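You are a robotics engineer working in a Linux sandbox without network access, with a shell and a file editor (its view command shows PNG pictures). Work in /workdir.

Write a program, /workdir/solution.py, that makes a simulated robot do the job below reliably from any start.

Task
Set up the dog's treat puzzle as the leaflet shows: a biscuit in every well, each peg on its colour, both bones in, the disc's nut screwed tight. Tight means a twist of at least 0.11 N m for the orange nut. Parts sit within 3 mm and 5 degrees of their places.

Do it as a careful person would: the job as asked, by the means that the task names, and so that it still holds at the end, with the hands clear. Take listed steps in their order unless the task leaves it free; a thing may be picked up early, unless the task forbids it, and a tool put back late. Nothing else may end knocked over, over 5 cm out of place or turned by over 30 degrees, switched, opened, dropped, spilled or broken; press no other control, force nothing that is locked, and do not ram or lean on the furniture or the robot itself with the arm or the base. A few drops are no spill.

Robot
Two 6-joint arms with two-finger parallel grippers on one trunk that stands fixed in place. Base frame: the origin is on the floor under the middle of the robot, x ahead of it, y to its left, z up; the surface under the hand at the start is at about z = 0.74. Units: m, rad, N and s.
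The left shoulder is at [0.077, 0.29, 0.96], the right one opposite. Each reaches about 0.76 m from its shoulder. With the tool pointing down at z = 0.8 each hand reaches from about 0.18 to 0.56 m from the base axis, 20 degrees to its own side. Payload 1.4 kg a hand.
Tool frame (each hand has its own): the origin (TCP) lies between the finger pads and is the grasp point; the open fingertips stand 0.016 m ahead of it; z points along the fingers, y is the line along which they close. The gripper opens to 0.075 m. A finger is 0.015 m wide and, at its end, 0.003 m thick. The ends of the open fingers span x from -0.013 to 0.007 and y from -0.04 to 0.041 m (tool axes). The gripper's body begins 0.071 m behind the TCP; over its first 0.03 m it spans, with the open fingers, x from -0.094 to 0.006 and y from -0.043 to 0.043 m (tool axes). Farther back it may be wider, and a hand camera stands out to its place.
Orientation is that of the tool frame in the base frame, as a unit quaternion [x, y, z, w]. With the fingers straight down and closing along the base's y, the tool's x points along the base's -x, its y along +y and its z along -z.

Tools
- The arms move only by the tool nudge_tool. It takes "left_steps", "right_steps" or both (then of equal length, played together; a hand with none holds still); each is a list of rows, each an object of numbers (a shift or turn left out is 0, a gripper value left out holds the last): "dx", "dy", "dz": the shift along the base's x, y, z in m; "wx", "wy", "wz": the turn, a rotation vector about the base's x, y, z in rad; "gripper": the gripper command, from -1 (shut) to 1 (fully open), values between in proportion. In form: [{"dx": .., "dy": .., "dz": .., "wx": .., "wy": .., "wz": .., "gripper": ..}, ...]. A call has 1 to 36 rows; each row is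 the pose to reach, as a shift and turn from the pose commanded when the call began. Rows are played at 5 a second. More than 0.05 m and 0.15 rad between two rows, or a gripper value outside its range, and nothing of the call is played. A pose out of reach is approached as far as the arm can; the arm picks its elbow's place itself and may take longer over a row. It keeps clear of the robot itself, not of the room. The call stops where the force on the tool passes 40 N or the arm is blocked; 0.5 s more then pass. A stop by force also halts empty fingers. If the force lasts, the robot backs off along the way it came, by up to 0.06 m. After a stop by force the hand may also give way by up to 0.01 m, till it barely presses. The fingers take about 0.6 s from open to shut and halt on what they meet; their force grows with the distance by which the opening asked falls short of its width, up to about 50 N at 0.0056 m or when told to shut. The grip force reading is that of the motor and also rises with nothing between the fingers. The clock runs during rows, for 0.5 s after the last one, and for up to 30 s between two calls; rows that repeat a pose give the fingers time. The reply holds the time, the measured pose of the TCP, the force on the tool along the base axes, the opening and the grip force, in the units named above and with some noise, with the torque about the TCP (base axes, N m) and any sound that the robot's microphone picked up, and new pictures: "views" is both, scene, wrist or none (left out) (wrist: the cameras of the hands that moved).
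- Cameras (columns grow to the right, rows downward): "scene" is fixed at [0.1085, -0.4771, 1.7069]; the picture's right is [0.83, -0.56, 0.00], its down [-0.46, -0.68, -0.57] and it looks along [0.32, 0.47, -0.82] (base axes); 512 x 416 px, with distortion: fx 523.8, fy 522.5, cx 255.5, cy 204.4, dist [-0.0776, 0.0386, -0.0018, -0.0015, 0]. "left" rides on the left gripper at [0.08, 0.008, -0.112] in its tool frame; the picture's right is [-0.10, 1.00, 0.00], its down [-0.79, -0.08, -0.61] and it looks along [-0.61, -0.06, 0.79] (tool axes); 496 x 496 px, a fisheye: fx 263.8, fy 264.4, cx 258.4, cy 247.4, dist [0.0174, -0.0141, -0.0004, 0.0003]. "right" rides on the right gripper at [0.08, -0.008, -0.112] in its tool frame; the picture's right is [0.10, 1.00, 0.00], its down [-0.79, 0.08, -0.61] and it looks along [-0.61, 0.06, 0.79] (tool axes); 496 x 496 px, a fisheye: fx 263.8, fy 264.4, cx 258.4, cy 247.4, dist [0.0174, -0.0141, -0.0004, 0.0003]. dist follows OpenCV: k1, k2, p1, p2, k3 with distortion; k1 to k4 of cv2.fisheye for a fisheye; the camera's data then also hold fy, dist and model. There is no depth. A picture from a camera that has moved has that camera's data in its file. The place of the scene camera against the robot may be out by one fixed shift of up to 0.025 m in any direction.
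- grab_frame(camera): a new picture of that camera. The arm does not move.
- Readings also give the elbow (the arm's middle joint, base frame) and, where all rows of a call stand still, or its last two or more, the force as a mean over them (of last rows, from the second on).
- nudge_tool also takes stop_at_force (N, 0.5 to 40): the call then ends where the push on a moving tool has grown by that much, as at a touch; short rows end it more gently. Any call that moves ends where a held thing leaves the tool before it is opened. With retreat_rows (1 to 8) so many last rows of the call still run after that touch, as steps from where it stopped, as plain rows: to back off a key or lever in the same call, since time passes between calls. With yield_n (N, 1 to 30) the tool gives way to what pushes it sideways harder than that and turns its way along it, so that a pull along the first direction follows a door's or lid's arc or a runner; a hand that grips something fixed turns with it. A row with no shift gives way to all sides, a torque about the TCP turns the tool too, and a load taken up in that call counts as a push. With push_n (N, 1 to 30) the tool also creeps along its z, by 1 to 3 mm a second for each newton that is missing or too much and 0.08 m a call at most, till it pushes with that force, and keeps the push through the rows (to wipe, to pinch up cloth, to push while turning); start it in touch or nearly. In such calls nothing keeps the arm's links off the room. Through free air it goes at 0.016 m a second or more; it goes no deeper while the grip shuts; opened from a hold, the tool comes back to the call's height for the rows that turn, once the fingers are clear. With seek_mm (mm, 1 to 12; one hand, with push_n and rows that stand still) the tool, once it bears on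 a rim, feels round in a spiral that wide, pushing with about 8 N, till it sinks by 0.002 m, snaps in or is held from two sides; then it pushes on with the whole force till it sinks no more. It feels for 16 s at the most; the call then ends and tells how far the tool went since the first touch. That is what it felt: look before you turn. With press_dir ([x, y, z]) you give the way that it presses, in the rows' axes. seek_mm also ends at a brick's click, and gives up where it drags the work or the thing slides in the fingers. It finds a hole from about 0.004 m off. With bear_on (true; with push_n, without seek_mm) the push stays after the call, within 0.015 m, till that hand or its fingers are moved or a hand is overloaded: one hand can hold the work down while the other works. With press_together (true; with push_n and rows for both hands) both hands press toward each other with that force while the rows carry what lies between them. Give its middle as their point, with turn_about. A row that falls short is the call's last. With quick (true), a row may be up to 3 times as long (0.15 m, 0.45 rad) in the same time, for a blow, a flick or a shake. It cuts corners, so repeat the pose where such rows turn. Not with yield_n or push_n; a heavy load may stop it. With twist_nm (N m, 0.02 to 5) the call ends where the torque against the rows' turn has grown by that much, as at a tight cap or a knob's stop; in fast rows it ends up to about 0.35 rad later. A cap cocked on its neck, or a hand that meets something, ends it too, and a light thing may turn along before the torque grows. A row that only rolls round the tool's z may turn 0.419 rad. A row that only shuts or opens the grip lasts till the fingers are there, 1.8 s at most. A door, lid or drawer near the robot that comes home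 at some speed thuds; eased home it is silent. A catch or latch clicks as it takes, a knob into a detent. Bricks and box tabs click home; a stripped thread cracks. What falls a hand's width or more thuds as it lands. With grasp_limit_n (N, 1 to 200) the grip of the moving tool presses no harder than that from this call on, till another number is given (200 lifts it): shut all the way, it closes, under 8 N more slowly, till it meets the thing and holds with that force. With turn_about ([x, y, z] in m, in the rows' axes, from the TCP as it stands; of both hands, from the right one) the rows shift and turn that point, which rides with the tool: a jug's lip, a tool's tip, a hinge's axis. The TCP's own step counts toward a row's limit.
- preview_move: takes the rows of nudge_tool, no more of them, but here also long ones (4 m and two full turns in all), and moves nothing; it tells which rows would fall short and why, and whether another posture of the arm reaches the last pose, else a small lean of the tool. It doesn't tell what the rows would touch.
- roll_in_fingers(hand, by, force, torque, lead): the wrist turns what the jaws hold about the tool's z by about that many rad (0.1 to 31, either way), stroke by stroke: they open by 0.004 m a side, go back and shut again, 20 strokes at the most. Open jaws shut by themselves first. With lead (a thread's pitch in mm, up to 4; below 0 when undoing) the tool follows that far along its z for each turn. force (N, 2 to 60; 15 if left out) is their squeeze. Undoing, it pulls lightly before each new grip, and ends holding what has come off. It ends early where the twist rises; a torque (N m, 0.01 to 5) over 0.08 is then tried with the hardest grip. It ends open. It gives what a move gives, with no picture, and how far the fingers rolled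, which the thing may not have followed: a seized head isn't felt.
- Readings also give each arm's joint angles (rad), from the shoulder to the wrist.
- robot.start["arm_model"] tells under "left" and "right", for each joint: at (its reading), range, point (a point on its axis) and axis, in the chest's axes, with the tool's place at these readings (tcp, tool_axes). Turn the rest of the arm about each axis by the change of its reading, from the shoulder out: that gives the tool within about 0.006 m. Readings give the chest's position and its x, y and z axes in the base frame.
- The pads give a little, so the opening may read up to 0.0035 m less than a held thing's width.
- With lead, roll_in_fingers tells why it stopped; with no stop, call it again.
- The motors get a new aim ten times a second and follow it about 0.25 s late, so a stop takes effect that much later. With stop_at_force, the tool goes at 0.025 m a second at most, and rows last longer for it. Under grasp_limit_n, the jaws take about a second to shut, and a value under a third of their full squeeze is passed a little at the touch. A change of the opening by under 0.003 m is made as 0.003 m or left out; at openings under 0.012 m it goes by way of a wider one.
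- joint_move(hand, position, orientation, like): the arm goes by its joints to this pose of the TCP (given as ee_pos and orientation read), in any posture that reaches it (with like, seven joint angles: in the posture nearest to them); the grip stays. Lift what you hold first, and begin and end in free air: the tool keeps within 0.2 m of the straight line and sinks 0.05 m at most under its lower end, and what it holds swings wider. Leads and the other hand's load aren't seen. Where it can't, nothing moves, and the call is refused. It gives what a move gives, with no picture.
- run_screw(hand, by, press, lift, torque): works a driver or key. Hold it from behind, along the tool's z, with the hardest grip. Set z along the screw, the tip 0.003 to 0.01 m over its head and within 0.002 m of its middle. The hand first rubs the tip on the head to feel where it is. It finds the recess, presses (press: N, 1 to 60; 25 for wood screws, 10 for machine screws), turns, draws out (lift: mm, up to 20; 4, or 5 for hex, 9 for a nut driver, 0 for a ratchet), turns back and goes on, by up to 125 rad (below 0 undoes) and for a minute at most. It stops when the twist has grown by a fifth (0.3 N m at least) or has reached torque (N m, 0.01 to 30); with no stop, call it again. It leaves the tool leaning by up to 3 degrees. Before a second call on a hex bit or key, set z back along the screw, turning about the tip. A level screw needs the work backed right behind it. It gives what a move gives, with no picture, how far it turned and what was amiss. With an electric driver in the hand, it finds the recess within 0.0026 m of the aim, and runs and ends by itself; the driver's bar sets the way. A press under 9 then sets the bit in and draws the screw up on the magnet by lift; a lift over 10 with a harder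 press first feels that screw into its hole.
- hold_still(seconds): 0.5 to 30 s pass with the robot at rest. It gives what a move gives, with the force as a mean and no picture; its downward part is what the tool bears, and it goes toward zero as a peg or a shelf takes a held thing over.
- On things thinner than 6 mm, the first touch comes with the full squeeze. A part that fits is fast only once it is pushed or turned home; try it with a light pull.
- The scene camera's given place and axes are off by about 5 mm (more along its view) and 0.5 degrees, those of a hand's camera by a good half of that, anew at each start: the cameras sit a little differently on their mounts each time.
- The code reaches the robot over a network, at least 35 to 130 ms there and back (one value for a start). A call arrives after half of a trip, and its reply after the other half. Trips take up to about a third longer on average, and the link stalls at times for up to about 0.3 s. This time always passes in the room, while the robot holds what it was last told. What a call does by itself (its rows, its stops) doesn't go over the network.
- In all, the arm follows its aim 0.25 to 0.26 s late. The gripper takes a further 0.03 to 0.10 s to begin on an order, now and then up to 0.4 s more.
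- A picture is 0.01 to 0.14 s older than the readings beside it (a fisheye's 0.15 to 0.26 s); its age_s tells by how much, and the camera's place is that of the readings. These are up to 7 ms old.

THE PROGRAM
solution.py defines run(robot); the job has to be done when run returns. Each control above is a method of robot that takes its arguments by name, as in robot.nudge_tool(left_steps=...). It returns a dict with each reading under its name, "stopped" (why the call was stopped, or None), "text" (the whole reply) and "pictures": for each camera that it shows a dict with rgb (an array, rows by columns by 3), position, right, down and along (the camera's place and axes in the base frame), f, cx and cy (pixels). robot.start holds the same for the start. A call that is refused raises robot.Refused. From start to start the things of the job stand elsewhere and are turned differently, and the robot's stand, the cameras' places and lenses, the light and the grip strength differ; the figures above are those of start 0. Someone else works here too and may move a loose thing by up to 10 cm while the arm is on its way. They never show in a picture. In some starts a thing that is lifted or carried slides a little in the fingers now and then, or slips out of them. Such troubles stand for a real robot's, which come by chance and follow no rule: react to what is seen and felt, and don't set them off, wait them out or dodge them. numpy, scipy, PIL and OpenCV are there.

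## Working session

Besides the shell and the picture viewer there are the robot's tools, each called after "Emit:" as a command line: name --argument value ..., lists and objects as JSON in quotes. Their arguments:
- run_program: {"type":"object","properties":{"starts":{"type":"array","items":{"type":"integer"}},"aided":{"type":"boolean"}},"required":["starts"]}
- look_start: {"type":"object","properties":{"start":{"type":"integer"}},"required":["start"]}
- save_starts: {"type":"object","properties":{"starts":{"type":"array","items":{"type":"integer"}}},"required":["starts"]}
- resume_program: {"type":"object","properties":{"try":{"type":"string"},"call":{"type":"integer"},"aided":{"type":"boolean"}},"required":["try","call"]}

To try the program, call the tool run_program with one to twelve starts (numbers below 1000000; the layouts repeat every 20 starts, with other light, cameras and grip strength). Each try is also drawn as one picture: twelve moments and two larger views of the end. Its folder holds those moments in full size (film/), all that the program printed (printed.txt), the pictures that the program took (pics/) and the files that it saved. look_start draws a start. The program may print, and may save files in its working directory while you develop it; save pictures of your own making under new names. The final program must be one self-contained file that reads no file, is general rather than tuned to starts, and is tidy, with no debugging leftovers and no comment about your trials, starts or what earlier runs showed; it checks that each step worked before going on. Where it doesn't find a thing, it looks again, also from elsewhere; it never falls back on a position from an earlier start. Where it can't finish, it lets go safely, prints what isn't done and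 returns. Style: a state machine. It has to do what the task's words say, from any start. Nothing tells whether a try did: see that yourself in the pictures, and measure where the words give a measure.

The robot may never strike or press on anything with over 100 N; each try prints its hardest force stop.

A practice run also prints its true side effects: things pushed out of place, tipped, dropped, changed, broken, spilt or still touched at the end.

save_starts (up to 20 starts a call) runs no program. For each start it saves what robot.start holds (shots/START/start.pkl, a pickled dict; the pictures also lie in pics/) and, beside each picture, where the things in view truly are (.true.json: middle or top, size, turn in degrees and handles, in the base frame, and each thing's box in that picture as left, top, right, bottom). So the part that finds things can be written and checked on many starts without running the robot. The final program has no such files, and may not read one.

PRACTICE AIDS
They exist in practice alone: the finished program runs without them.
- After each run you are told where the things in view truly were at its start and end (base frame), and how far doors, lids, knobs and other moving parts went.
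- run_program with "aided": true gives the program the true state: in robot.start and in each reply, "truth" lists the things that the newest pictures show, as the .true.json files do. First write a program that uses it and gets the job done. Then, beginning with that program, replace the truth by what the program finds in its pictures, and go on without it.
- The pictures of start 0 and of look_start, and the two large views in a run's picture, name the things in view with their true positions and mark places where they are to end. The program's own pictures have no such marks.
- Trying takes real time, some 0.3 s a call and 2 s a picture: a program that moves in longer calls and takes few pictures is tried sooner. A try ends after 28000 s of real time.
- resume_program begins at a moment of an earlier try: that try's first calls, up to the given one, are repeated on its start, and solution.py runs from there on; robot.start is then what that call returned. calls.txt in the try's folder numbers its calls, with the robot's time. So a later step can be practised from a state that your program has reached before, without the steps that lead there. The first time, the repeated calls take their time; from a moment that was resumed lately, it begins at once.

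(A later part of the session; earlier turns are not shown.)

```bash
cd /workdir; cat src/a_geometry.py src/b_vision.py src/c_shapes.py
```

```text
"""Sets up the dog's treat puzzle in the leaflet's order: biscuits, disc, nut, pegs, bones.

The base and the parts are found by fitting their shapes to the hand cameras' pictures. Every sight of the base
also corrects a model of each arm's errors, so that the hands can be moved in true poses. The state machine that
does the job is the class Job at the end.
"""

import collections
import copy
import enum
import functools

import cv2
import numpy as np
from scipy.linalg import block_diag
from scipy.spatial import ConvexHull
from scipy.spatial.transform import Rotation

MM = 0.001
DEG = np.pi / 180
UP = np.array([0.0, 0.0, 1.0])


# ---------------------------------------------------------------- poses (4 x 4 matrices)

def pose(at=(0, 0, 0), axes=None):
    matrix = np.eye(4)
    matrix[:3, 3] = at
    if axes is not None:
        matrix[:3, :3] = axes
    return matrix


def rotation(vector):
    return Rotation.from_rotvec(vector).as_matrix()


def squared(axes):
    """The rotation nearest to three rounded axes, given as rows."""
    return Rotation.from_matrix(np.transpose(axes)).as_matrix()


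def level(at, yaw=0.0):
    return pose(at, rotation(yaw * UP))


def inverse(frame):
    return pose(-frame[:3, :3].T @ frame[:3, 3], frame[:3, :3].T)


def carried(frame, points):
    return np.asarray(points) @ frame[:3, :3].T + frame[:3, 3]


def moved(frame, step):
    """The frame shifted by step[:3] and turned about its origin by step[3:], in outer axes."""
    return pose(frame[:3, 3] + step[:3], rotation(step[3:]) @ frame[:3, :3])


def step_to(start, end):
    turn = Rotation.from_matrix(end[:3, :3] @ start[:3, :3].T).as_rotvec()
    return np.r_[end[:3, 3] - start[:3, 3], turn]


def rigid(axes, lever):
    """How a point at the lever's end shifts and turns with shifts along and turns about the axes."""
    return np.block([[axes, np.cross(axes.T, lever).T], [np.zeros((3, 3)), axes]])


def raised(frame, height):
    return pose(frame[:3, 3] + height * UP, frame[:3, :3])


def yaw_of(frame):
    return np.arctan2(frame[1, 0] - frame[0, 1], frame[0, 0] + frame[1, 1])


def lean_of(frame):
    return np.arccos(np.clip(frame[2, 2], -1, 1))


def wrapped(angle, period=2 * np.pi):
    return (angle + period / 2) % period - period / 2


def length(vectors):
    return np.linalg.norm(vectors, axis=-1)


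def unit(vectors):
    return vectors / (length(vectors)[..., None] + 1e-12)


def heading_of(tool):
    return np.arctan2(-tool[0, 1], tool[1, 1])


def tool_axes(heading, tilt):
    """Fingers that close level and lean from straight down by tilt toward the heading."""
    return rotation(heading * UP) @ rotation([0, -tilt, 0]) @ np.diag([-1.0, 1.0, -1.0])


# ---------------------------------------------------------------- shapes

def circle(middle, radius, count=36):
    angles = np.arange(count) * 2 * np.pi / count
    return np.add(middle, radius * np.stack([np.cos(angles), np.sin(angles), 0 * angles], -1))


def rectangle(middle, half_x, half_y):
    return np.add(middle, np.array([[1, -1, 0], [1, 1, 0], [-1, 1, 0], [-1, -1, 0]]) * [half_x, half_y, 0])


def dotted(starts, ends, spacing):
    """Evenly spaced points on the line segments, with the index of each one's segment."""
    spans = length(ends - starts)
    totals = np.cumsum(spans)
    marks = np.arange(spacing / 2, totals[-1], spacing)
    index = np.searchsorted(totals, marks)
    back = (totals[index] - marks) / spans[index]
    return ends[index] + back[:, None] * (starts - ends)[index], index


class Solid:
    """A convex body."""

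    def __init__(self, *point_sets):
        self.points = np.vstack(point_sets)
        hull = ConvexHull(self.points)
        self.planes, face = np.unique(hull.equations.round(7), axis=0, return_inverse=True)
        edges = [(*np.delete(hull.simplices[i], k), face[i], face[j])
                 for i, neighbours in enumerate(hull.neighbors) for k, j in enumerate(neighbours)
                 if face[i] < face[j]]
        self.edges = np.array(edges)

    def skin(self, spacing):
        """The corners, and points along the edges that are much longer than the spacing."""
        starts, ends = self.points[self.edges[:, :2].T]
        long = length(ends - starts) > 5 * spacing
        return np.vstack([self.points, dotted(starts[long], ends[long], spacing)[0]]) if long.any() else self.points

    def outline(self, eye, spacing):
        """Points of the silhouette seen from the eye, with its direction and outward normal there."""
        faces_eye = self.planes[:, :3] @ eye + self.planes[:, 3] > 0
        edges = self.edges[faces_eye[self.edges[:, 2]] != faces_eye[self.edges[:, 3]]]
        if not len(edges):
            return np.zeros((3, 0, 3))
        starts, ends = self.points[edges[:, 0]], self.points[edges[:, 1]]
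        points, index = dotted(starts, ends, spacing)
        along = unit(ends - starts)[index]
        outward = unit(np.cross(along, points - eye))
        outward *= np.sign(np.sum(outward * (points - self.points.mean(0)), 1))[:, None]
        return np.array([points, along, outward])

    def entry(self, eye, points, grown=0.0):
        """Where each ray from the eye enters the body, as a share of the way to its point."""
        gap = self.planes[:, :3] @ eye + self.planes[:, 3] - grown
        rate = (points - eye) @ self.planes[:, :3].T
        share = -gap / np.where(abs(rate) < 1e-12, 1e-12, rate)
        enters = np.where(rate < 0, share, 0).max(1)
        leaves = np.where(rate >= 0, share, np.inf).min(1)
        return np.where(enters < leaves, enters, np.inf)

    def gap(self, points):
        """About how far the points are outside the body; below zero inside."""
        return (points @ self.planes[:, :3].T + self.planes[:, 3]).max(1)


def lathed(*profile, middle=(0, 0)):
    """The convex body of revolution through the (radius, height) pairs, given in mm."""
    return Solid(*[circle((*middle, height), radius) * MM for radius, height in profile])


def extruded(outline, height):
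    return Solid(outline * MM, (outline + height * UP) * MM)


class Mark:
    """A closed line on a level face, anticlockwise from above, across which the cue rises outward."""

    def __init__(self, corners, cue, facing=1, wall=0):
        self.starts = np.asarray(corners) * MM
        self.ends = np.roll(self.starts, -1, 0)
        self.cue, self.facing, self.wall = cue, facing, wall * MM

    def outline(self, eye, spacing):
        if self.facing * unit(eye - self.starts.mean(0))[2] < 0.2:
            return np.zeros((3, 0, 3))
        points, index = dotted(self.starts, self.ends, spacing)
        along = unit(self.ends - self.starts)[index]
        outward = np.cross(along, UP)
        wall_shows = np.sum(outward * (eye - points), 1) < 0
        return np.array([points - np.outer(wall_shows, self.facing * self.wall * UP), along, outward])


# ---------------------------------------------------------------- colours

WOOD = np.array([152.0, 111.0, 67.0])

# Each surface's log(red / green) and log(green / blue), and how far they stray, with the camera balanced on the wood.
COLOURS = {"red": (1.08, 0.15, 0.28, 0.22), "yellow": (0.28, 1.3, 0.17, 0.55), "blue": (-0.43, -0.47, 0.25, 0.25),
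           "green": (-0.46, 0.48, 0.25, 0.25), "orange": (0.64, 0.85, 0.17, 0.3), "crust": (0.38, 0.58, 0.15, 0.17),
           "marrow": (0.7, 0.22, 0.15, 0.18), "rust": (0.57, 0.4, 0.1, 0.15), "cream": (0.06, 0.15, 0.09, 0.09)}


def tint_of(rgb):
    return np.log((rgb[..., :2] + 6) / (rgb[..., 1:] + 6))


def unlike(rgb, *colours):
    """How far pixels are from the nearest of these colours; 1 is the edge of what may still be it."""
    tint = tint_of(rgb)
    return np.min([length((tint - COLOURS[colour][:2]) / COLOURS[colour][2:]) for colour in colours], 0)


def brighter(rgb):
    return np.log(rgb.mean(-1) + 10)


def darker(rgb):
    return -brighter(rgb)


def leaving(colour):
    return lambda rgb: 0.3 * np.minimum(unlike(rgb, colour), 3)


def rises(values):
    return (values[:, 6:] + values[:, 5:-1] + values[:, 4:-2] - values[:, 2:-4] - values[:, 1:-5] - values[:, :-6]) / 3


def entering(colour):
    return lambda rgb: -leaving(colour)(rgb)


def less_red(rgb):
    return tint_of(rgb) @ [-1, 1]


# ---------------------------------------------------------------- pictures

class Picture:
    """A hand camera's picture, with the camera's pose and the fingers that block its view."""

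    def __init__(self, data, camera, gains=1.0, fingers=()):
        self.rgb = (data["rgb"] * gains).astype(np.float32)
        self.focal = np.array([data["f"], data["fy"]])
        self.centre = np.array([data["cx"], data["cy"]])
        self.lens = np.r_[np.asarray(data["dist"])[::-1], 1]
        self.camera = camera
        self.fingers = fingers

    def pixels(self, points):
        """Where points in the camera's frame appear."""
        radius = length(points[..., :2]) + 1e-12
        angle = np.arctan2(radius, points[..., 2])
        scale = angle * np.polyval(self.lens, angle ** 2) / radius
        return points[..., :2] * scale[..., None] * self.focal + self.centre

    def rays(self, pixels):
        """The pixels' directions in the robot's frame."""
        offset = (pixels - self.centre) / self.focal
        angle = bent = length(offset) + 1e-12
        for _ in range(4):
            angle = bent / np.polyval(self.lens, angle ** 2)
        rays = np.concatenate([offset * (np.sin(angle) / bent)[..., None], np.cos(angle)[..., None]], -1)
        return rays @ self.camera[:3, :3].T

    def on_plane(self, pixels, height):
        rays = self.rays(pixels)
        return self.camera[:3, 3] + rays * ((height - self.camera[2, 3]) / np.minimum(rays[..., 2:], -1e-3))

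    def colours(self, pixels):
        grid = pixels.astype(np.float32).reshape(len(pixels), -1, 2)
        found = cv2.remap(self.rgb, grid[..., 0], grid[..., 1], cv2.INTER_LINEAR, borderMode=cv2.BORDER_REPLICATE)
        return found.reshape(*pixels.shape[:-1], 3)

    def shows(self, points):
        """Which points in the camera's frame lie within the picture and clear of the hand."""
        pixels = self.pixels(points)
        clear = np.all((pixels > 5) & (pixels < np.array(self.rgb.shape[1::-1]) - 6), -1)
        clear &= length(pixels - self.centre) < 1.05 * self.focal[0]
        for frame, solid in self.fingers:
            clear &= solid.entry(frame[:3, 3], carried(frame, points), 1 * MM) > 1
        return clear

    def edges(self, pixels, normals, cue, reach, contrast):
        """How far along each normal the best edge lies, and how strong it is.

        An edge is a rise of the cue; with contrast, a change of brightness either way counts too.
        """
        offsets = np.arange(-reach - 3, reach + 3.1, 0.5)
        lines = pixels[:, None] + offsets[:, None] * normals[:, None]
        aside = 0.8 * normals[:, None, ::-1] * [1, -1]
        profile = sum(self.colours(lines + k * aside) for k in (-1, 0, 1)) / 3
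        rise = rises(cue(profile))
        rise += contrast * abs(rises(brighter(profile)))
        rise, offsets = rise[:, 3:-3], offsets[6:-6]
        best = np.argmax(rise * (1 - 0.4 * (offsets / reach) ** 2), 1)
        rows = np.arange(len(pixels))
        window = profile[rows[:, None], best[:, None] + np.arange(13)]
        change = unit(window[:, 9:12].mean(1) - window[:, 1:4].mean(1))
        slope = np.maximum(np.einsum("nsc,nc->ns", np.diff(window, axis=1), change), 0)
        places = np.arange(12) * 0.5 - 2.75
        shift = np.zeros(len(pixels))
        for _ in range(4):
            weight = slope * np.exp(-0.5 * ((places - shift[:, None]) / 1.2) ** 2)
            shift = weight @ places / (weight.sum(1) + 1e-9)
        return offsets[best] + shift, rise[rows, best]


class Shape:
    """A thing's convex pieces, colours and markings, in a frame at the middle of its foot.

    The period is the turn about z after which it looks the same; zero for a round thing.
    Contrast is for things whose colour may not stand out from the wood.
    """

    def __init__(self, solids, marks=(), name="", colours=(), period=0.0, contrast=0.0):
        self.solids, self.marks, self.name, self.colours = solids, marks, name, colours
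        self.period, self.contrast = period, contrast
        self.points = np.vstack([solid.points for solid in solids])
        self.skin = np.vstack([solid.skin(4.5 * MM) for solid in solids])
        self.middle = (self.points.min(0) + self.points.max(0)) / 2
        self.height = self.points[:, 2].max()
        self.radius = length(self.points[:, :2]).max()
        self.extent = length(self.points - self.middle).max()

    def gap(self, points):
        return min(solid.gap(points).min() for solid in self.solids)

    def gap_to(self, other, frame):
        """About how far off another shape is, whose pose is given in this one's frame."""
        apart = length(carried(frame, other.middle) - self.middle) - self.extent - other.extent
        if apart > 30 * MM:
            return apart
        return min(self.gap(carried(frame, other.skin)), other.gap(carried(inverse(frame), self.skin)))

    def lines(self, eye, spacing):
        """The lines that should show from the eye: points, directions and outward normals, and a cue."""
        for solid in self.solids:
            line = solid.outline(eye, spacing)
            free = np.ones(line.shape[1], bool)
            for other in self.solids:
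                if other is not solid:
                    free &= np.isinf(other.entry(eye, line[0], -0.1 * MM))
            yield line[:, free], leaving(self.colours[0])
        for mark in self.marks:
            line = mark.outline(eye, spacing)
            free = np.ones(line.shape[1], bool)
            for solid in self.solids[1:]:
                free &= solid.entry(eye, line[0], -0.3 * MM) > 1
            yield line[:, free], mark.cue


class Fit:
    """A shape matched to the edges of a picture, beginning at a guess.

    The spread says how far the guess may be off: shifts along and turns about the given axes.
    hidden(eye, points) tells which points in the robot's frame other things cover.
    """

    def __init__(self, picture, shape, guess, spread, reaches=(5, 3, 2), hidden=None, axes=np.eye(3)):
        self.picture, self.shape, self.hidden = picture, shape, hidden
        self.pose, self.swell = guess, 0.0
        self.share, self.count, self.information = 0.0, 0, np.zeros((6, 6))
        axes = block_diag(axes, axes, 1)
        stiffness = axes / np.r_[spread, 0.15] ** 2 @ axes.T
        for reach in reaches:
            points, normals, targets, strong = self.measure(reach)
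            self.points = points
            if strong.sum() < 8:
                return
            weights = strong / (0.3 + 0.12 * reach) ** 2
            for _ in range(4):
                misses, slopes = self.misses(points, normals, targets)
                robust = weights / (1 + (misses / (0.22 * reach)) ** 2)
                normal = slopes.T * robust @ slopes
                pull = slopes.T * robust @ misses + stiffness @ np.r_[step_to(guess, self.pose), self.swell]
                step = -np.linalg.solve(normal + stiffness, pull)
                self.pose, self.swell = moved(self.pose, step[:6]), self.swell + step[6]
        self.good = strong & (abs(misses) < 0.8)
        self.count = int(self.good.sum())
        self.share = self.count / len(points)
        self.information = normal[:6, :6] - np.outer(normal[6, :6], normal[6, :6]) / (normal + stiffness)[6, 6]

    def measure(self, reach):
        picture = self.picture
        to_camera = inverse(picture.camera) @ self.pose
        eye = inverse(to_camera)[:3, 3]
        found = [(np.zeros((0, 3)), np.zeros((0, 2)), np.zeros((0, 2)), np.zeros(0, bool))]
        for line, cue in self.shape.lines(eye, 2.5 * length(eye - self.shape.middle) / picture.focal[0]):
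            visible = picture.shows(carried(to_camera, line[0]))
            if self.hidden is not None:
                visible &= ~self.hidden(picture.camera[:3, 3], carried(self.pose, line[0]))
            if visible.any():
                points, along, outward = line[:, visible]
                pixels, ahead, aside = (picture.pixels(carried(to_camera, points + 0.1 * MM * way))
                                        for way in (0, along, outward))
                normals = unit((ahead - pixels)[:, ::-1] * [1, -1])
                normals *= np.sign(np.sum(normals * (aside - pixels), 1))[:, None]
                offsets, strengths = picture.edges(pixels, normals, cue, reach, self.shape.contrast * (reach <= 4))
                found.append((points, normals, pixels + offsets[:, None] * normals, strengths > 0.08))
        return map(np.concatenate, zip(*found))

    def misses(self, points, normals, targets):
        """Each edge's distance in pixels, and its change with the pose and the swell of all outlines."""
        placed = carried(self.pose, points)
        nudged = placed + 1e-6 * np.vstack([np.zeros(3), np.eye(3)])[:, None]
        pixels = self.picture.pixels(carried(inverse(self.picture.camera), nudged))
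        misses = np.sum((pixels - targets) * normals, -1)
        by_shift = (misses[1:] - misses[0]).T / 1e-6
        by_turn = np.cross(placed - self.pose[:3, 3], by_shift)
        return misses[0] + self.swell, np.c_[by_shift, by_turn, np.ones(len(points))]


# ---------------------------------------------------------------- the puzzle, in mm

BOARD_HALF = (110, 150)
BOARD_THICK = 38
SEAT_DEPTH = 6
WELL_RADIUS = 17.6
WELL_DEPTH = 29
SOCKET_RADIUS = 24.25
RECESS_HALF = (40, 24)
STUD_HEIGHT = 40
MAT_THICK = 8
SOCKETS = {"blue": (68, 110), "yellow": (0, 110), "red": (-68, 110)}
RECESSES = [(52, -110), (-52, -110)]
DISC_WELLS = [(30, 30), (30, -30), (-30, 30), (-30, -30)]
WELLS = [*SOCKETS.values(), *DISC_WELLS, *RECESSES]


def rim_depth(well):
    """How far a well's rim lies under the base's top."""
    return 0 if well in DISC_WELLS else SEAT_DEPTH


def entering_wood(rgb):
    return -np.minimum(length(tint_of(rgb) - tint_of(WOOD)), 0.6)


def leaving_top(rgb):
    return darker(rgb) - 2 * entering_wood(rgb)


class BoardShape(Shape):
    """The puzzle's base, in a frame at the foot of its stud with y toward the pegs."""

    def __init__(self):
        marks = [Mark(rectangle((0, 0, 0), *BOARD_HALF), leaving_top)]
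        marks += [Mark(circle((*well, -rim_depth(well)), WELL_RADIUS), brighter) for well in WELLS]
        marks += [Mark(rectangle((*recess, 0), *RECESS_HALF), brighter) for recess in RECESSES]
        marks += [Mark(circle((*socket, 0), 31.4, 48), entering_wood) for socket in SOCKETS.values()]
        block = extruded(rectangle((0, 0, -BOARD_THICK), *BOARD_HALF), BOARD_THICK)
        super().__init__([block, lathed((4, 0), (4, STUD_HEIGHT))], marks)

    def lines(self, eye, spacing):
        for mark in self.marks:
            line = mark.outline(eye, 1.5 * spacing)
            yield line[:, ~self.covers(eye, line[0], 2 * MM)], mark.cue

    def covers(self, eye, points, margin=0.5 * MM):
        """Which points lie behind the stud, or under the top and not in view through an opening."""
        sunk = points[:, 2] < -1.5 * MM
        crossing = self.crossing(eye, points)
        beneath = sunk & np.all(abs(crossing) < BOARD_HALF, 1) & ~self.opens(crossing, margin / MM)
        block, stud = self.solids
        behind = sunk & (block.gap(points) > 0) & (block.entry(eye, points) < 1)
        return beneath | behind | (stud.entry(eye, points, margin) < 1)

    @staticmethod
    def opens(places, margin):
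        """Which places in the plane of the top lie within a hollow."""
        return np.any([length(places - well) < WELL_RADIUS - margin for well in DISC_WELLS]
                      + [length(places - socket) < SOCKET_RADIUS - margin for socket in SOCKETS.values()]
                      + [np.all(abs(places - recess) + margin < RECESS_HALF, -1) for recess in RECESSES], 0)

    def camouflages(self, eye, points, colour):
        """Which points of a thing of this colour are seen against the ring of the same colour."""
        if colour not in SOCKETS:
            return False
        return abs(length(self.crossing(eye, points) - SOCKETS[colour]) - 27.8) < 5

    @staticmethod
    def crossing(eye, points):
        """Where the lines of sight meet the plane of the top, in mm."""
        return (points + (eye - points) * (points[:, 2:] / (points[:, 2:] - eye[2])))[:, :2] / MM


def peg_shape(colour):
    foot = lathed((21.2, 0), (23.3, 1.5), (23.6, 12), (22, 14.3), (17.4, 22))
    return Shape([foot, lathed((17.4, 22), (16.7, 40.3), (15, 42))], [], colour + " peg", [colour])


def disc_shape():
    angles = np.linspace(-22.8, 22.8, 12) * DEG
    arc = np.stack([np.cos(angles), np.sin(angles), 0 * angles], -1)
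    window = Mark(np.vstack([60.8 * arc, 23.8 * arc[::-1]]) + 6 * UP, entering("green"), wall=6)
    plate = Solid(circle((0, 0, 0), 70.2, 90) * MM, circle((0, 0, 6), 70.2, 90) * MM)
    hole = Mark(circle((0, 0, 26), 4.5), brighter)
    return Shape([plate, lathed((16, 6), (16, 26))], [window, hole], "disc", ["green"], 2 * np.pi)


def bone_shape(sunk=0.0):
    """The lid's length lies along x. So much of its thickness may be out of sight in a recess."""
    lid = extruded(rectangle((0, 0, sunk), 39, 23), 6 - sunk)
    shaft = extruded(rectangle((0, 0, 6), 25, 7.3), 18)
    knuckles = [lathed((8, 6), (8, 24), middle=(x, y)) for x in (25, -25) for y in (5.8, -5.8)]
    return Shape([lid, shaft, *knuckles], [], "bone", ["cream"], np.pi)


class LyingShape(Shape):
    """A round thing on its side, with its top toward x. A top that is narrower than the foot dips."""

    def __init__(self, upright, dip=0.0):
        self.upright, axes = upright, rotation([0, np.pi / 2 + dip, 0])
        self.frame = pose((-axes[0] @ upright.middle, 0, -(upright.points @ axes[2]).min()), axes)
        solids = [Solid(carried(self.frame, solid.points)) for solid in upright.solids]
        super().__init__(solids, [], upright.name, upright.colours, 2 * np.pi, upright.contrast)

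    def lines(self, eye, spacing):
        for line, cue in self.upright.lines(carried(inverse(self.frame), eye), spacing):
            line = line @ self.frame[:3, :3].T
            line[0] += self.frame[:3, 3]
            yield line, cue


def finger_solids(width):
    tip = [(7.8, 0, 14.7), (-6.7, 0, 14.7), (7.8, 1.2, 14.7), (-6.7, 2, 14.7)]
    knee = [(8, 0, -14.8), (-29.6, 0.4, -14.8), (8, 6.3, -14.8), (-29.6, 10.7, -14.8)]
    root = [(8, 2.5, -57.3), (-63.6, 2.5, -57.3), (8, 23.8, -57.3), (-63.6, 32.8, -57.3)]
    sides = [[(np.array(ring) * MM + [0, width / 2, 0]) * [1, side, 1] for ring in (tip, knee, root)]
             for side in (1, -1)]
    return [Solid(*rings[k:k + 2]) for rings in sides for k in (0, 1)]


class FingertipShape(Shape):
    """The ends of the open fingers, in the tool's frame."""

    def lines(self, eye, spacing):
        for line, _ in super().lines(eye, spacing):
            yield line[:, line[0][:, 2] > -30 * MM], brighter


BOARD = BoardShape()
BISCUIT = Shape([lathed((8.5, 0), (10, 1.8), (10, 16.2), (8.5, 18))],
                [Mark(circle((0, 0, 18), 5.5), less_red), Mark(circle((0, 0, 0), 5.5), less_red, facing=-1)],
                "biscuit", ["crust", "marrow"], contrast=0.5)
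LYING_BISCUIT = LyingShape(BISCUIT)
NUT = Shape([lathed((17, 7), (17, 21.3))], [Mark(circle((0, 0, 21.3), 4.1), brighter)], "nut", ["orange", "rust"],
            contrast=0.5)
DISC = disc_shape()
DISC_RIM = Shape([extruded(rectangle((0, 0, 0), 20, 4.7), 6)], name="disc's rim")
RIM_FRAME = level((65.5 * MM, 0, 0), 90 * DEG)
BONE = bone_shape()
SEATED_BONE = bone_shape(sunk=5.6)
PEGS = {colour: peg_shape(colour) for colour in SOCKETS}
LYING_PEGS = {colour: LyingShape(peg, dip=13.7 * DEG) for colour, peg in PEGS.items()}
OPEN_WIDTH = 75 * MM
FINGERTIPS = FingertipShape(finger_solids(OPEN_WIDTH), colours=["cream"])
HAND_BODY = extruded(rectangle((-45, 0, -112), 53, 75), 55)
CAMERA_BODY = extruded(rectangle((80, 0, -135), 22, 25), 40)


@functools.lru_cache
def hand_shape(width):
    return Shape([*finger_solids(width), HAND_BODY, CAMERA_BODY])
```

```bash
cd /workdir; cat src/d_arms.py
```

```text
# ---------------------------------------------------------------- arms

TABLE_HEIGHT = 0.74
JOINTS = [0, 1, 3, 4, 5, 6]
LINK_MASSES = [1.47, 0.98, 0.87, 0.7]
ROW_TIME = 0.2
JOINT_SPEED = 0.55
LEAST_BEND = 0.55

# What makes a hand's true pose differ from its reading, with the usual value and spread of each part:
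# joint zeros, sag under the links' weight, play, the arm's stand, the camera's mount, and the warp that is left.
ZERO, SAG, PLAY, STAND, MOUNT = (slice(k, k + 6) for k in range(0, 30, 6))
WARP, DRIFT = slice(30, 45), slice(39, 45)
USUAL_FAULTS = np.array([0, 5, 0, 8, 0, 0, 0, 0.7, 0, 5, 5, 0, -2.4, -0.6, -0.4, -0.2, -1.1, -0.4,
                         4, 0, 0, 0, -17, 0] + [0] * 21) / 1000
FAULT_SPREADS = np.array([10, 20, 20, 70, 40, 40, 0.01, 0.5, 1, 3, 3, 0.01, 0.5, 0.5, 0.6, 0.5, 0.4, 0.4,
                          5, 5, 5, 3, 6, 2, 3, 3, 3, 6, 6, 6,
                          12, 12, 8, 5, 2, 12, 4, 2, 4, 0.9, 0.7, 0.7, 1.5, 2, 1.5]) / 1000
FAULTS = len(USUAL_FAULTS)


class Arm:
    """An arm's chain of joints, as its motors read it."""

    def __init__(self, model, chest):
        self.rest = np.array(model["at"])[JOINTS]
        self.limits = np.array(model["range"])[JOINTS]
        self.points = np.array(model["point"])[JOINTS] + chest
        self.axes = unit(np.array(model["axis"])[JOINTS])
        self.tool = pose(np.add(model["tcp"], chest), squared(model["tool_axes"]))

    def chain(self, angles):
        """The tool's pose, and each joint's place and axis."""
        frame, points, axes = np.eye(4), [], []
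        for point, axis, turn in zip(self.points, self.axes, rotation(self.axes * (angles - self.rest)[:, None])):
            points.append(carried(frame, point))
            axes.append(frame[:3, :3] @ axis)
            frame = frame @ pose(point - turn @ point, turn)
        return frame @ self.tool, np.array(points), np.array(axes)

    def jacobian(self, angles, point):
        _, points, axes = self.chain(angles)
        return np.vstack([np.cross(axes, point - points).T, axes.T])

    def weight_torques(self, angles):
        tool, points, axes = self.chain(angles)
        middles = [points[1:3].mean(0), points[2:4].mean(0), points[4], points[5] + 0.04 * tool[:3, 2]]
        return np.array([sum(axes[joint] @ np.cross(middles[link] - points[joint], -9.81 * LINK_MASSES[link] * UP)
                             for link in range(int(np.clip(joint - 1, 0, 3)), 4)) for joint in range(6)])

    def solve(self, target, angles):
        """The joint angles for a pose, and whether they reach it with room to spare."""
        scale = np.array([1, 1, 1, 0.2, 0.2, 0.2])
        low, high = (self.limits + [[0.1, -0.1], [0.1, -0.1], [0.35, -0.1], [0.1, -0.08], [0.1, -0.1], [0.1, -0.1]]).T
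        for _ in range(25):
            tool, points, axes = self.chain(angles)
            miss = scale * step_to(tool, target)
            if length(miss) < 2e-5:
                return angles, bool(np.all((angles > low) & (angles < high)))
            slopes = scale[:, None] * np.vstack([np.cross(axes, tool[:3, 3] - points).T, axes.T])
            step = np.linalg.solve(slopes.T @ slopes + 1e-5 * np.eye(6), slopes.T @ miss)
            angles = np.clip(angles + step * min(1, 0.5 / abs(step).max()), *self.limits.T)
        return angles, False


class Calibration:
    """A Kalman filter over both arms' faults and the board's place (x, y, z, yaw)."""

    SIZE = 2 * FAULTS + 4
    BOARD_PART = slice(2 * FAULTS, SIZE)

    def __init__(self):
        self.values = np.r_[USUAL_FAULTS, USUAL_FAULTS, 0, 0, TABLE_HEIGHT + BOARD_THICK * MM, 0]
        self.covariance = np.diag(np.r_[FAULT_SPREADS, FAULT_SPREADS, 0, 0, 4 * MM, 0] ** 2)

    @property
    def board(self):
        return level(self.values[self.BOARD_PART][:3], self.values[self.BOARD_PART][3])

    def slide_board(self, frame):
        self.values[self.BOARD_PART][[0, 1, 3]] = *frame[:2, 3], yaw_of(frame)

    def restart_board(self, frame):
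        self.slide_board(frame)
        self.covariance[self.BOARD_PART, self.BOARD_PART] += np.diag([0.1, 0.1, 0, 0.5]) ** 2

    def loosen_board(self):
        """A hand that has pressed on the base may have shifted it."""
        self.covariance[self.BOARD_PART, self.BOARD_PART] += np.diag([0.7 * MM, 0.7 * MM, 0, 0.3 * DEG]) ** 2

    def travel(self, hand, turns):
        """The drift, which no model explains, is renewed as the joints turn."""
        index = np.arange(self.SIZE)[hand.slot][DRIFT]
        kept = np.exp(-0.005 - length(turns) / 1.0)
        self.values[index] *= kept
        self.covariance[index] *= kept
        self.covariance[:, index] *= kept
        self.covariance[index, index] += (1 - kept ** 2) * FAULT_SPREADS[DRIFT] ** 2

    @staticmethod
    def noise(fit, least_turn=1e-3):
        return np.linalg.inv(fit.information + 1e-3 * np.eye(6)) + np.diag([0.2 * MM] * 3 + [least_turn] * 3) ** 2

    def absorb(self, measure, noise):
        """measure() gives a pose's miss under the present values, and its slopes."""
        before = self.values.copy()
        for _ in range(3):
            miss, slopes = measure()
            gain = self.covariance @ slopes.T @ np.linalg.inv(slopes @ self.covariance @ slopes.T + noise)
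            self.values = before + gain @ (miss + slopes @ (self.values - before))
        self.covariance -= gain @ slopes @ self.covariance
        self.covariance = (self.covariance + self.covariance.T) / 2

    def board_slopes(self, hand):
        """How the board's pose, as the hand's camera sees it, changes with the filter's values."""
        slopes = np.zeros((6, self.SIZE))
        slopes[:, hand.slot] = -hand.camera_slopes(self.board[:3, 3])
        slopes[:, self.BOARD_PART] = np.eye(6)[:, [0, 1, 2, 5]]
        return slopes

    def board_spread(self, hand):
        slopes = self.board_slopes(hand)
        return np.sqrt(np.diag(slopes @ self.covariance @ slopes.T))

    def expects(self, hand, fit):
        """Whether the arm's faults can explain this sight of the base. If they can't, the base has moved."""
        miss, slopes = step_to(self.board, fit.pose), self.board_slopes(hand)
        return miss @ np.linalg.solve(slopes @ self.covariance @ slopes.T + self.noise(fit), miss) < 10 ** 2

    def see_board(self, hand, fit):
        seen = inverse(fit.picture.camera) @ fit.pose
        self.absorb(lambda: (step_to(self.board, hand.camera @ seen), self.board_slopes(hand)), self.noise(fit))

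    def see_fingers(self, hand, fit):
        """The fit's poses are in the tool's frame."""
        seen = inverse(fit.picture.camera) @ fit.pose
        slopes = np.zeros((6, self.SIZE))
        slopes[:, hand.slot][:, MOUNT] = -rigid(np.eye(3), -hand.mount[:3, 3])
        self.absorb(lambda: (step_to(np.eye(4), hand.mount @ seen), slopes), self.noise(fit, least_turn=8e-3))


class Stopped(Exception):
    """A move met something on its way."""


class Hand:
    """Moves one hand in true poses and takes its pictures."""

    def __init__(self, robot, side, calibration):
        self.robot, self.side, self.calibration = robot, side, calibration
        self.slot = slice(0, FAULTS) if side == "left" else slice(FAULTS, 2 * FAULTS)
        start = robot.start
        self.arm = Arm(start["arm_model"][side], start["chest position"])
        self.shoulder = self.arm.points[0]
        self.home = self.shoulder + [0.36, 0, -0.06]
        home_angles = self.arm.solve(pose(self.home, tool_axes(0, 0)), self.arm.rest)[0]
        self.home_slopes = np.vstack([self.arm.jacobian(home_angles, self.home)[:3], np.zeros((3, 6))])
        self.angles, self.slack = self.arm.rest, np.zeros(6)
        self.gains = np.ones(3)
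        self.read(start)
        camera = start["pictures"][side]
        camera = pose(camera["position"], squared([camera["right"], camera["down"], camera["along"]]))
        self.nominal_mount = inverse(self.reading) @ camera
        self.command, self.lag = self.reading, np.zeros(6)

    def read(self, reply):
        side = self.side
        angles = np.array(reply[side + "_joint angles"])[JOINTS]
        tool = self.arm.chain(angles)[0]
        slopes = self.arm.jacobian(angles, tool[:3, 3])[:3]
        miss = reply[side + "_ee_pos"] - tool[:3, 3]
        angles += slopes.T @ np.linalg.solve(slopes @ slopes.T + 0.01 * np.eye(3), miss)
        self.calibration.travel(self, angles - self.angles)
        self.slack = np.clip(self.slack + (angles - self.angles) / 0.003, -1, 1)
        self.angles = angles
        self.reading = self.arm.chain(angles)[0]
        self.width = reply[side + "_width"]
        self.force = np.array(reply.get(side + "_mean force", reply[side + "_ft_force"]))
        self.twist = reply[side + "_torque"][2]
        self.reply = reply

    # ---- true poses

    @property
    def faults(self):
        return self.calibration.values[self.slot]

    def true_angles(self, angles):
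        faults = self.faults
        return angles + faults[ZERO] + faults[SAG] * self.arm.weight_torques(angles) + faults[PLAY] * self.slack

    def warps(self, angles, point):
        """The shifts and turns of a tool at this point that go with each part of the warp."""
        stretch = np.vstack([np.diag(point - self.home), np.zeros((3, 3))])
        in_plane = rigid(rotation(self.heading_to(point) * UP), np.zeros(3))[:, [0, 2, 4]]
        straightness = 1 / max(angles[2] - 0.25, 0.37) - 1
        return np.hstack([stretch, in_plane, straightness * in_plane, np.eye(6)])

    def true_pose(self, angles):
        """The joints' zeros turn the tool everywhere, but at its home they don't shift it."""
        faults = self.faults
        stand = moved(pose(self.shoulder), faults[STAND] - self.home_slopes @ faults[ZERO]) @ pose(-self.shoulder)
        tool = stand @ self.arm.chain(self.true_angles(angles))[0]
        return moved(tool, self.warps(angles, tool[:3, 3]) @ faults[WARP])

    @property
    def tool(self):
        return self.true_pose(self.angles)

    frame = tool

    @property
    def mount(self):
        return moved(self.nominal_mount, self.faults[MOUNT])

    @property
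    def camera(self):
        return self.tool @ self.mount

    def camera_slopes(self, point):
        """How a point that rides with the camera shifts and turns with each fault."""
        tool, angles = self.tool, self.true_angles(self.angles)
        lever = point - tool[:3, 3]
        joints = self.arm.jacobian(angles, self.arm.chain(angles)[0][:3, 3] + lever)
        return np.hstack([joints - self.home_slopes, joints * self.arm.weight_torques(self.angles), joints * self.slack,
                          rigid(np.eye(3), point - self.shoulder), rigid(tool[:3, :3], point - self.camera[:3, 3]),
                          rigid(np.eye(3), lever) @ self.warps(self.angles, tool[:3, 3])])

    def angles_for(self, target):
        """The readings at which the tool truly has this pose, and whether it is in easy reach."""
        angles, aim = self.angles, moved(target, step_to(self.tool, self.reading))
        for _ in range(3):
            angles, reached = self.arm.solve(aim, angles)
            aim = moved(self.arm.chain(angles)[0], step_to(self.true_pose(angles), target))
        return angles, reached

    def bend_at(self, target):
        """How far the elbow is from straight at this pose; zero where it is out of reach."""
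        angles, reached = self.angles_for(target)
        return angles[2] if reached else 0.0

    def reaches(self, target):
        return self.bend_at(target) > 0.6

    def heading_to(self, point):
        return np.arctan2(*(point - self.shoulder)[1::-1])

    # ---- moves

    def play(self, commands, grip=None, **options):
        """Runs the rows to these commanded poses. Returns why the robot stopped, if it did."""
        for first in range(0, len(commands), 36):
            rows = [dict(zip(("dx", "dy", "dz", "wx", "wy", "wz"), step_to(self.command, command).tolist()))
                    for command in commands[first:first + 36]]
            if grip is not None:
                rows[0]["gripper"] = float(np.clip(2 * grip / OPEN_WIDTH - 1, -1, 1))
            self.read(self.robot.nudge_tool(**{self.side + "_steps": rows}, **options))
            self.command = commands[first:first + 36][-1]
            if self.reply["stopped"] or "out of reach" in self.reply["text"]:
                self.command = self.reading
                return self.reply["stopped"] or "out of reach"
        return None

    def command_for(self, target):
        """The command for a true pose. An arm that is nearly straight swings, so it stops short of that."""
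        command = moved(self.arm.chain(self.angles_for(target)[0])[0], self.lag)
        for _ in range(50):
            if self.arm.solve(command, self.angles)[0][2] > LEAST_BEND:
                break
            command[:2, 3] += 1 * MM * unit(self.shoulder[:2] - command[:2, 3])
        return command

    def rows_through(self, targets, speed):
        """Commanded poses for a path that starts and ends gently and that the joints can keep up with."""
        path, times, angles = [self.command], [0.0], self.arm.solve(self.command, self.angles)[0]
        for target in targets:
            start = path[-1]
            step = step_to(start, self.command_for(target))
            span = max(length(step[:3]), 0.27 * length(step[3:])) + 1e-6
            count = int(np.ceil(span / (15 * MM)))
            for k in range(1, count + 1):
                path.append(moved(start, step * k / count))
                before, angles = angles, self.arm.solve(path[-1], angles)[0]
                times.append(times[-1] + max(span / count / speed, abs(angles - before).max() / JOINT_SPEED))
        count = int(np.ceil(times[-1] / ROW_TIME + 1.3))
        paces = np.minimum(np.minimum(np.arange(count), np.arange(count)[::-1]) / 2 + 0.5, 1)
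        places = np.interp(np.cumsum(paces) / paces.sum() * times[-1], times, np.arange(len(path)))
        index = np.minimum(places.astype(int), len(path) - 2)
        return [moved(path[k], step_to(path[k], path[k + 1]) * (place - k)) for k, place in zip(index, places)]

    def go(self, *targets, speed=0.16, grip=None, **options):
        """Moves through true poses in free air."""
        rows = self.rows_through(targets, speed)
        reason = self.play(rows + rows[-1:], grip, **options)
        if reason:
            raise Stopped(reason)

    def correct(self, miss):
        """From now on the commands lead their targets by so much more."""
        self.lag = np.clip(self.lag + miss, *np.outer([-1, 1], [8 * MM] * 3 + [2 * DEG] * 3))

    def settle(self, target, across=1 * MM, upright=1.5 * MM, tries=6):
        """Corrects what friction and tremor leave of a move. Returns how far off the tool was."""
        first, lag = step_to(self.tool, target), self.lag
        for attempt in range(tries):
            miss = step_to(self.tool, target)
            if length(miss[:2]) < across and abs(miss[2]) < upright and length(miss[3:]) < 1.5 * DEG:
                break
            if attempt:
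                self.correct(0.6 * miss)
            self.go(target, speed=0.03)
        trace("settle", None, step_to(self.tool, target), attempt)
        if length(step_to(self.tool, target)[:3]) > 9 * MM:
            self.lag = lag
            raise Stopped("the hand does not get to its aim")
        return length(first[:3])

    def relax(self):
        """Brings the command back to where the tool is."""
        step = step_to(self.command, self.reading)
        count = int(max(length(step[:3]) / (30 * MM), length(step[3:]) / 0.1)) + 1
        self.play([moved(self.command, step * min(k / count, 1)) for k in range(1, count + 2)])

    def grip(self, width, force=None):
        options = {} if force is None else {"grasp_limit_n": force}
        self.play([self.command] * 2, width, **options)

    def picture(self):
        self.read(self.robot.hold_still(seconds=0.5))
        reply = self.robot.grab_frame(camera=self.side)
        fingers = [(self.mount, solid) for solid in (*finger_solids(self.width), HAND_BODY)]
        return Picture(reply["pictures"][self.side], self.camera, self.gains, fingers)
```

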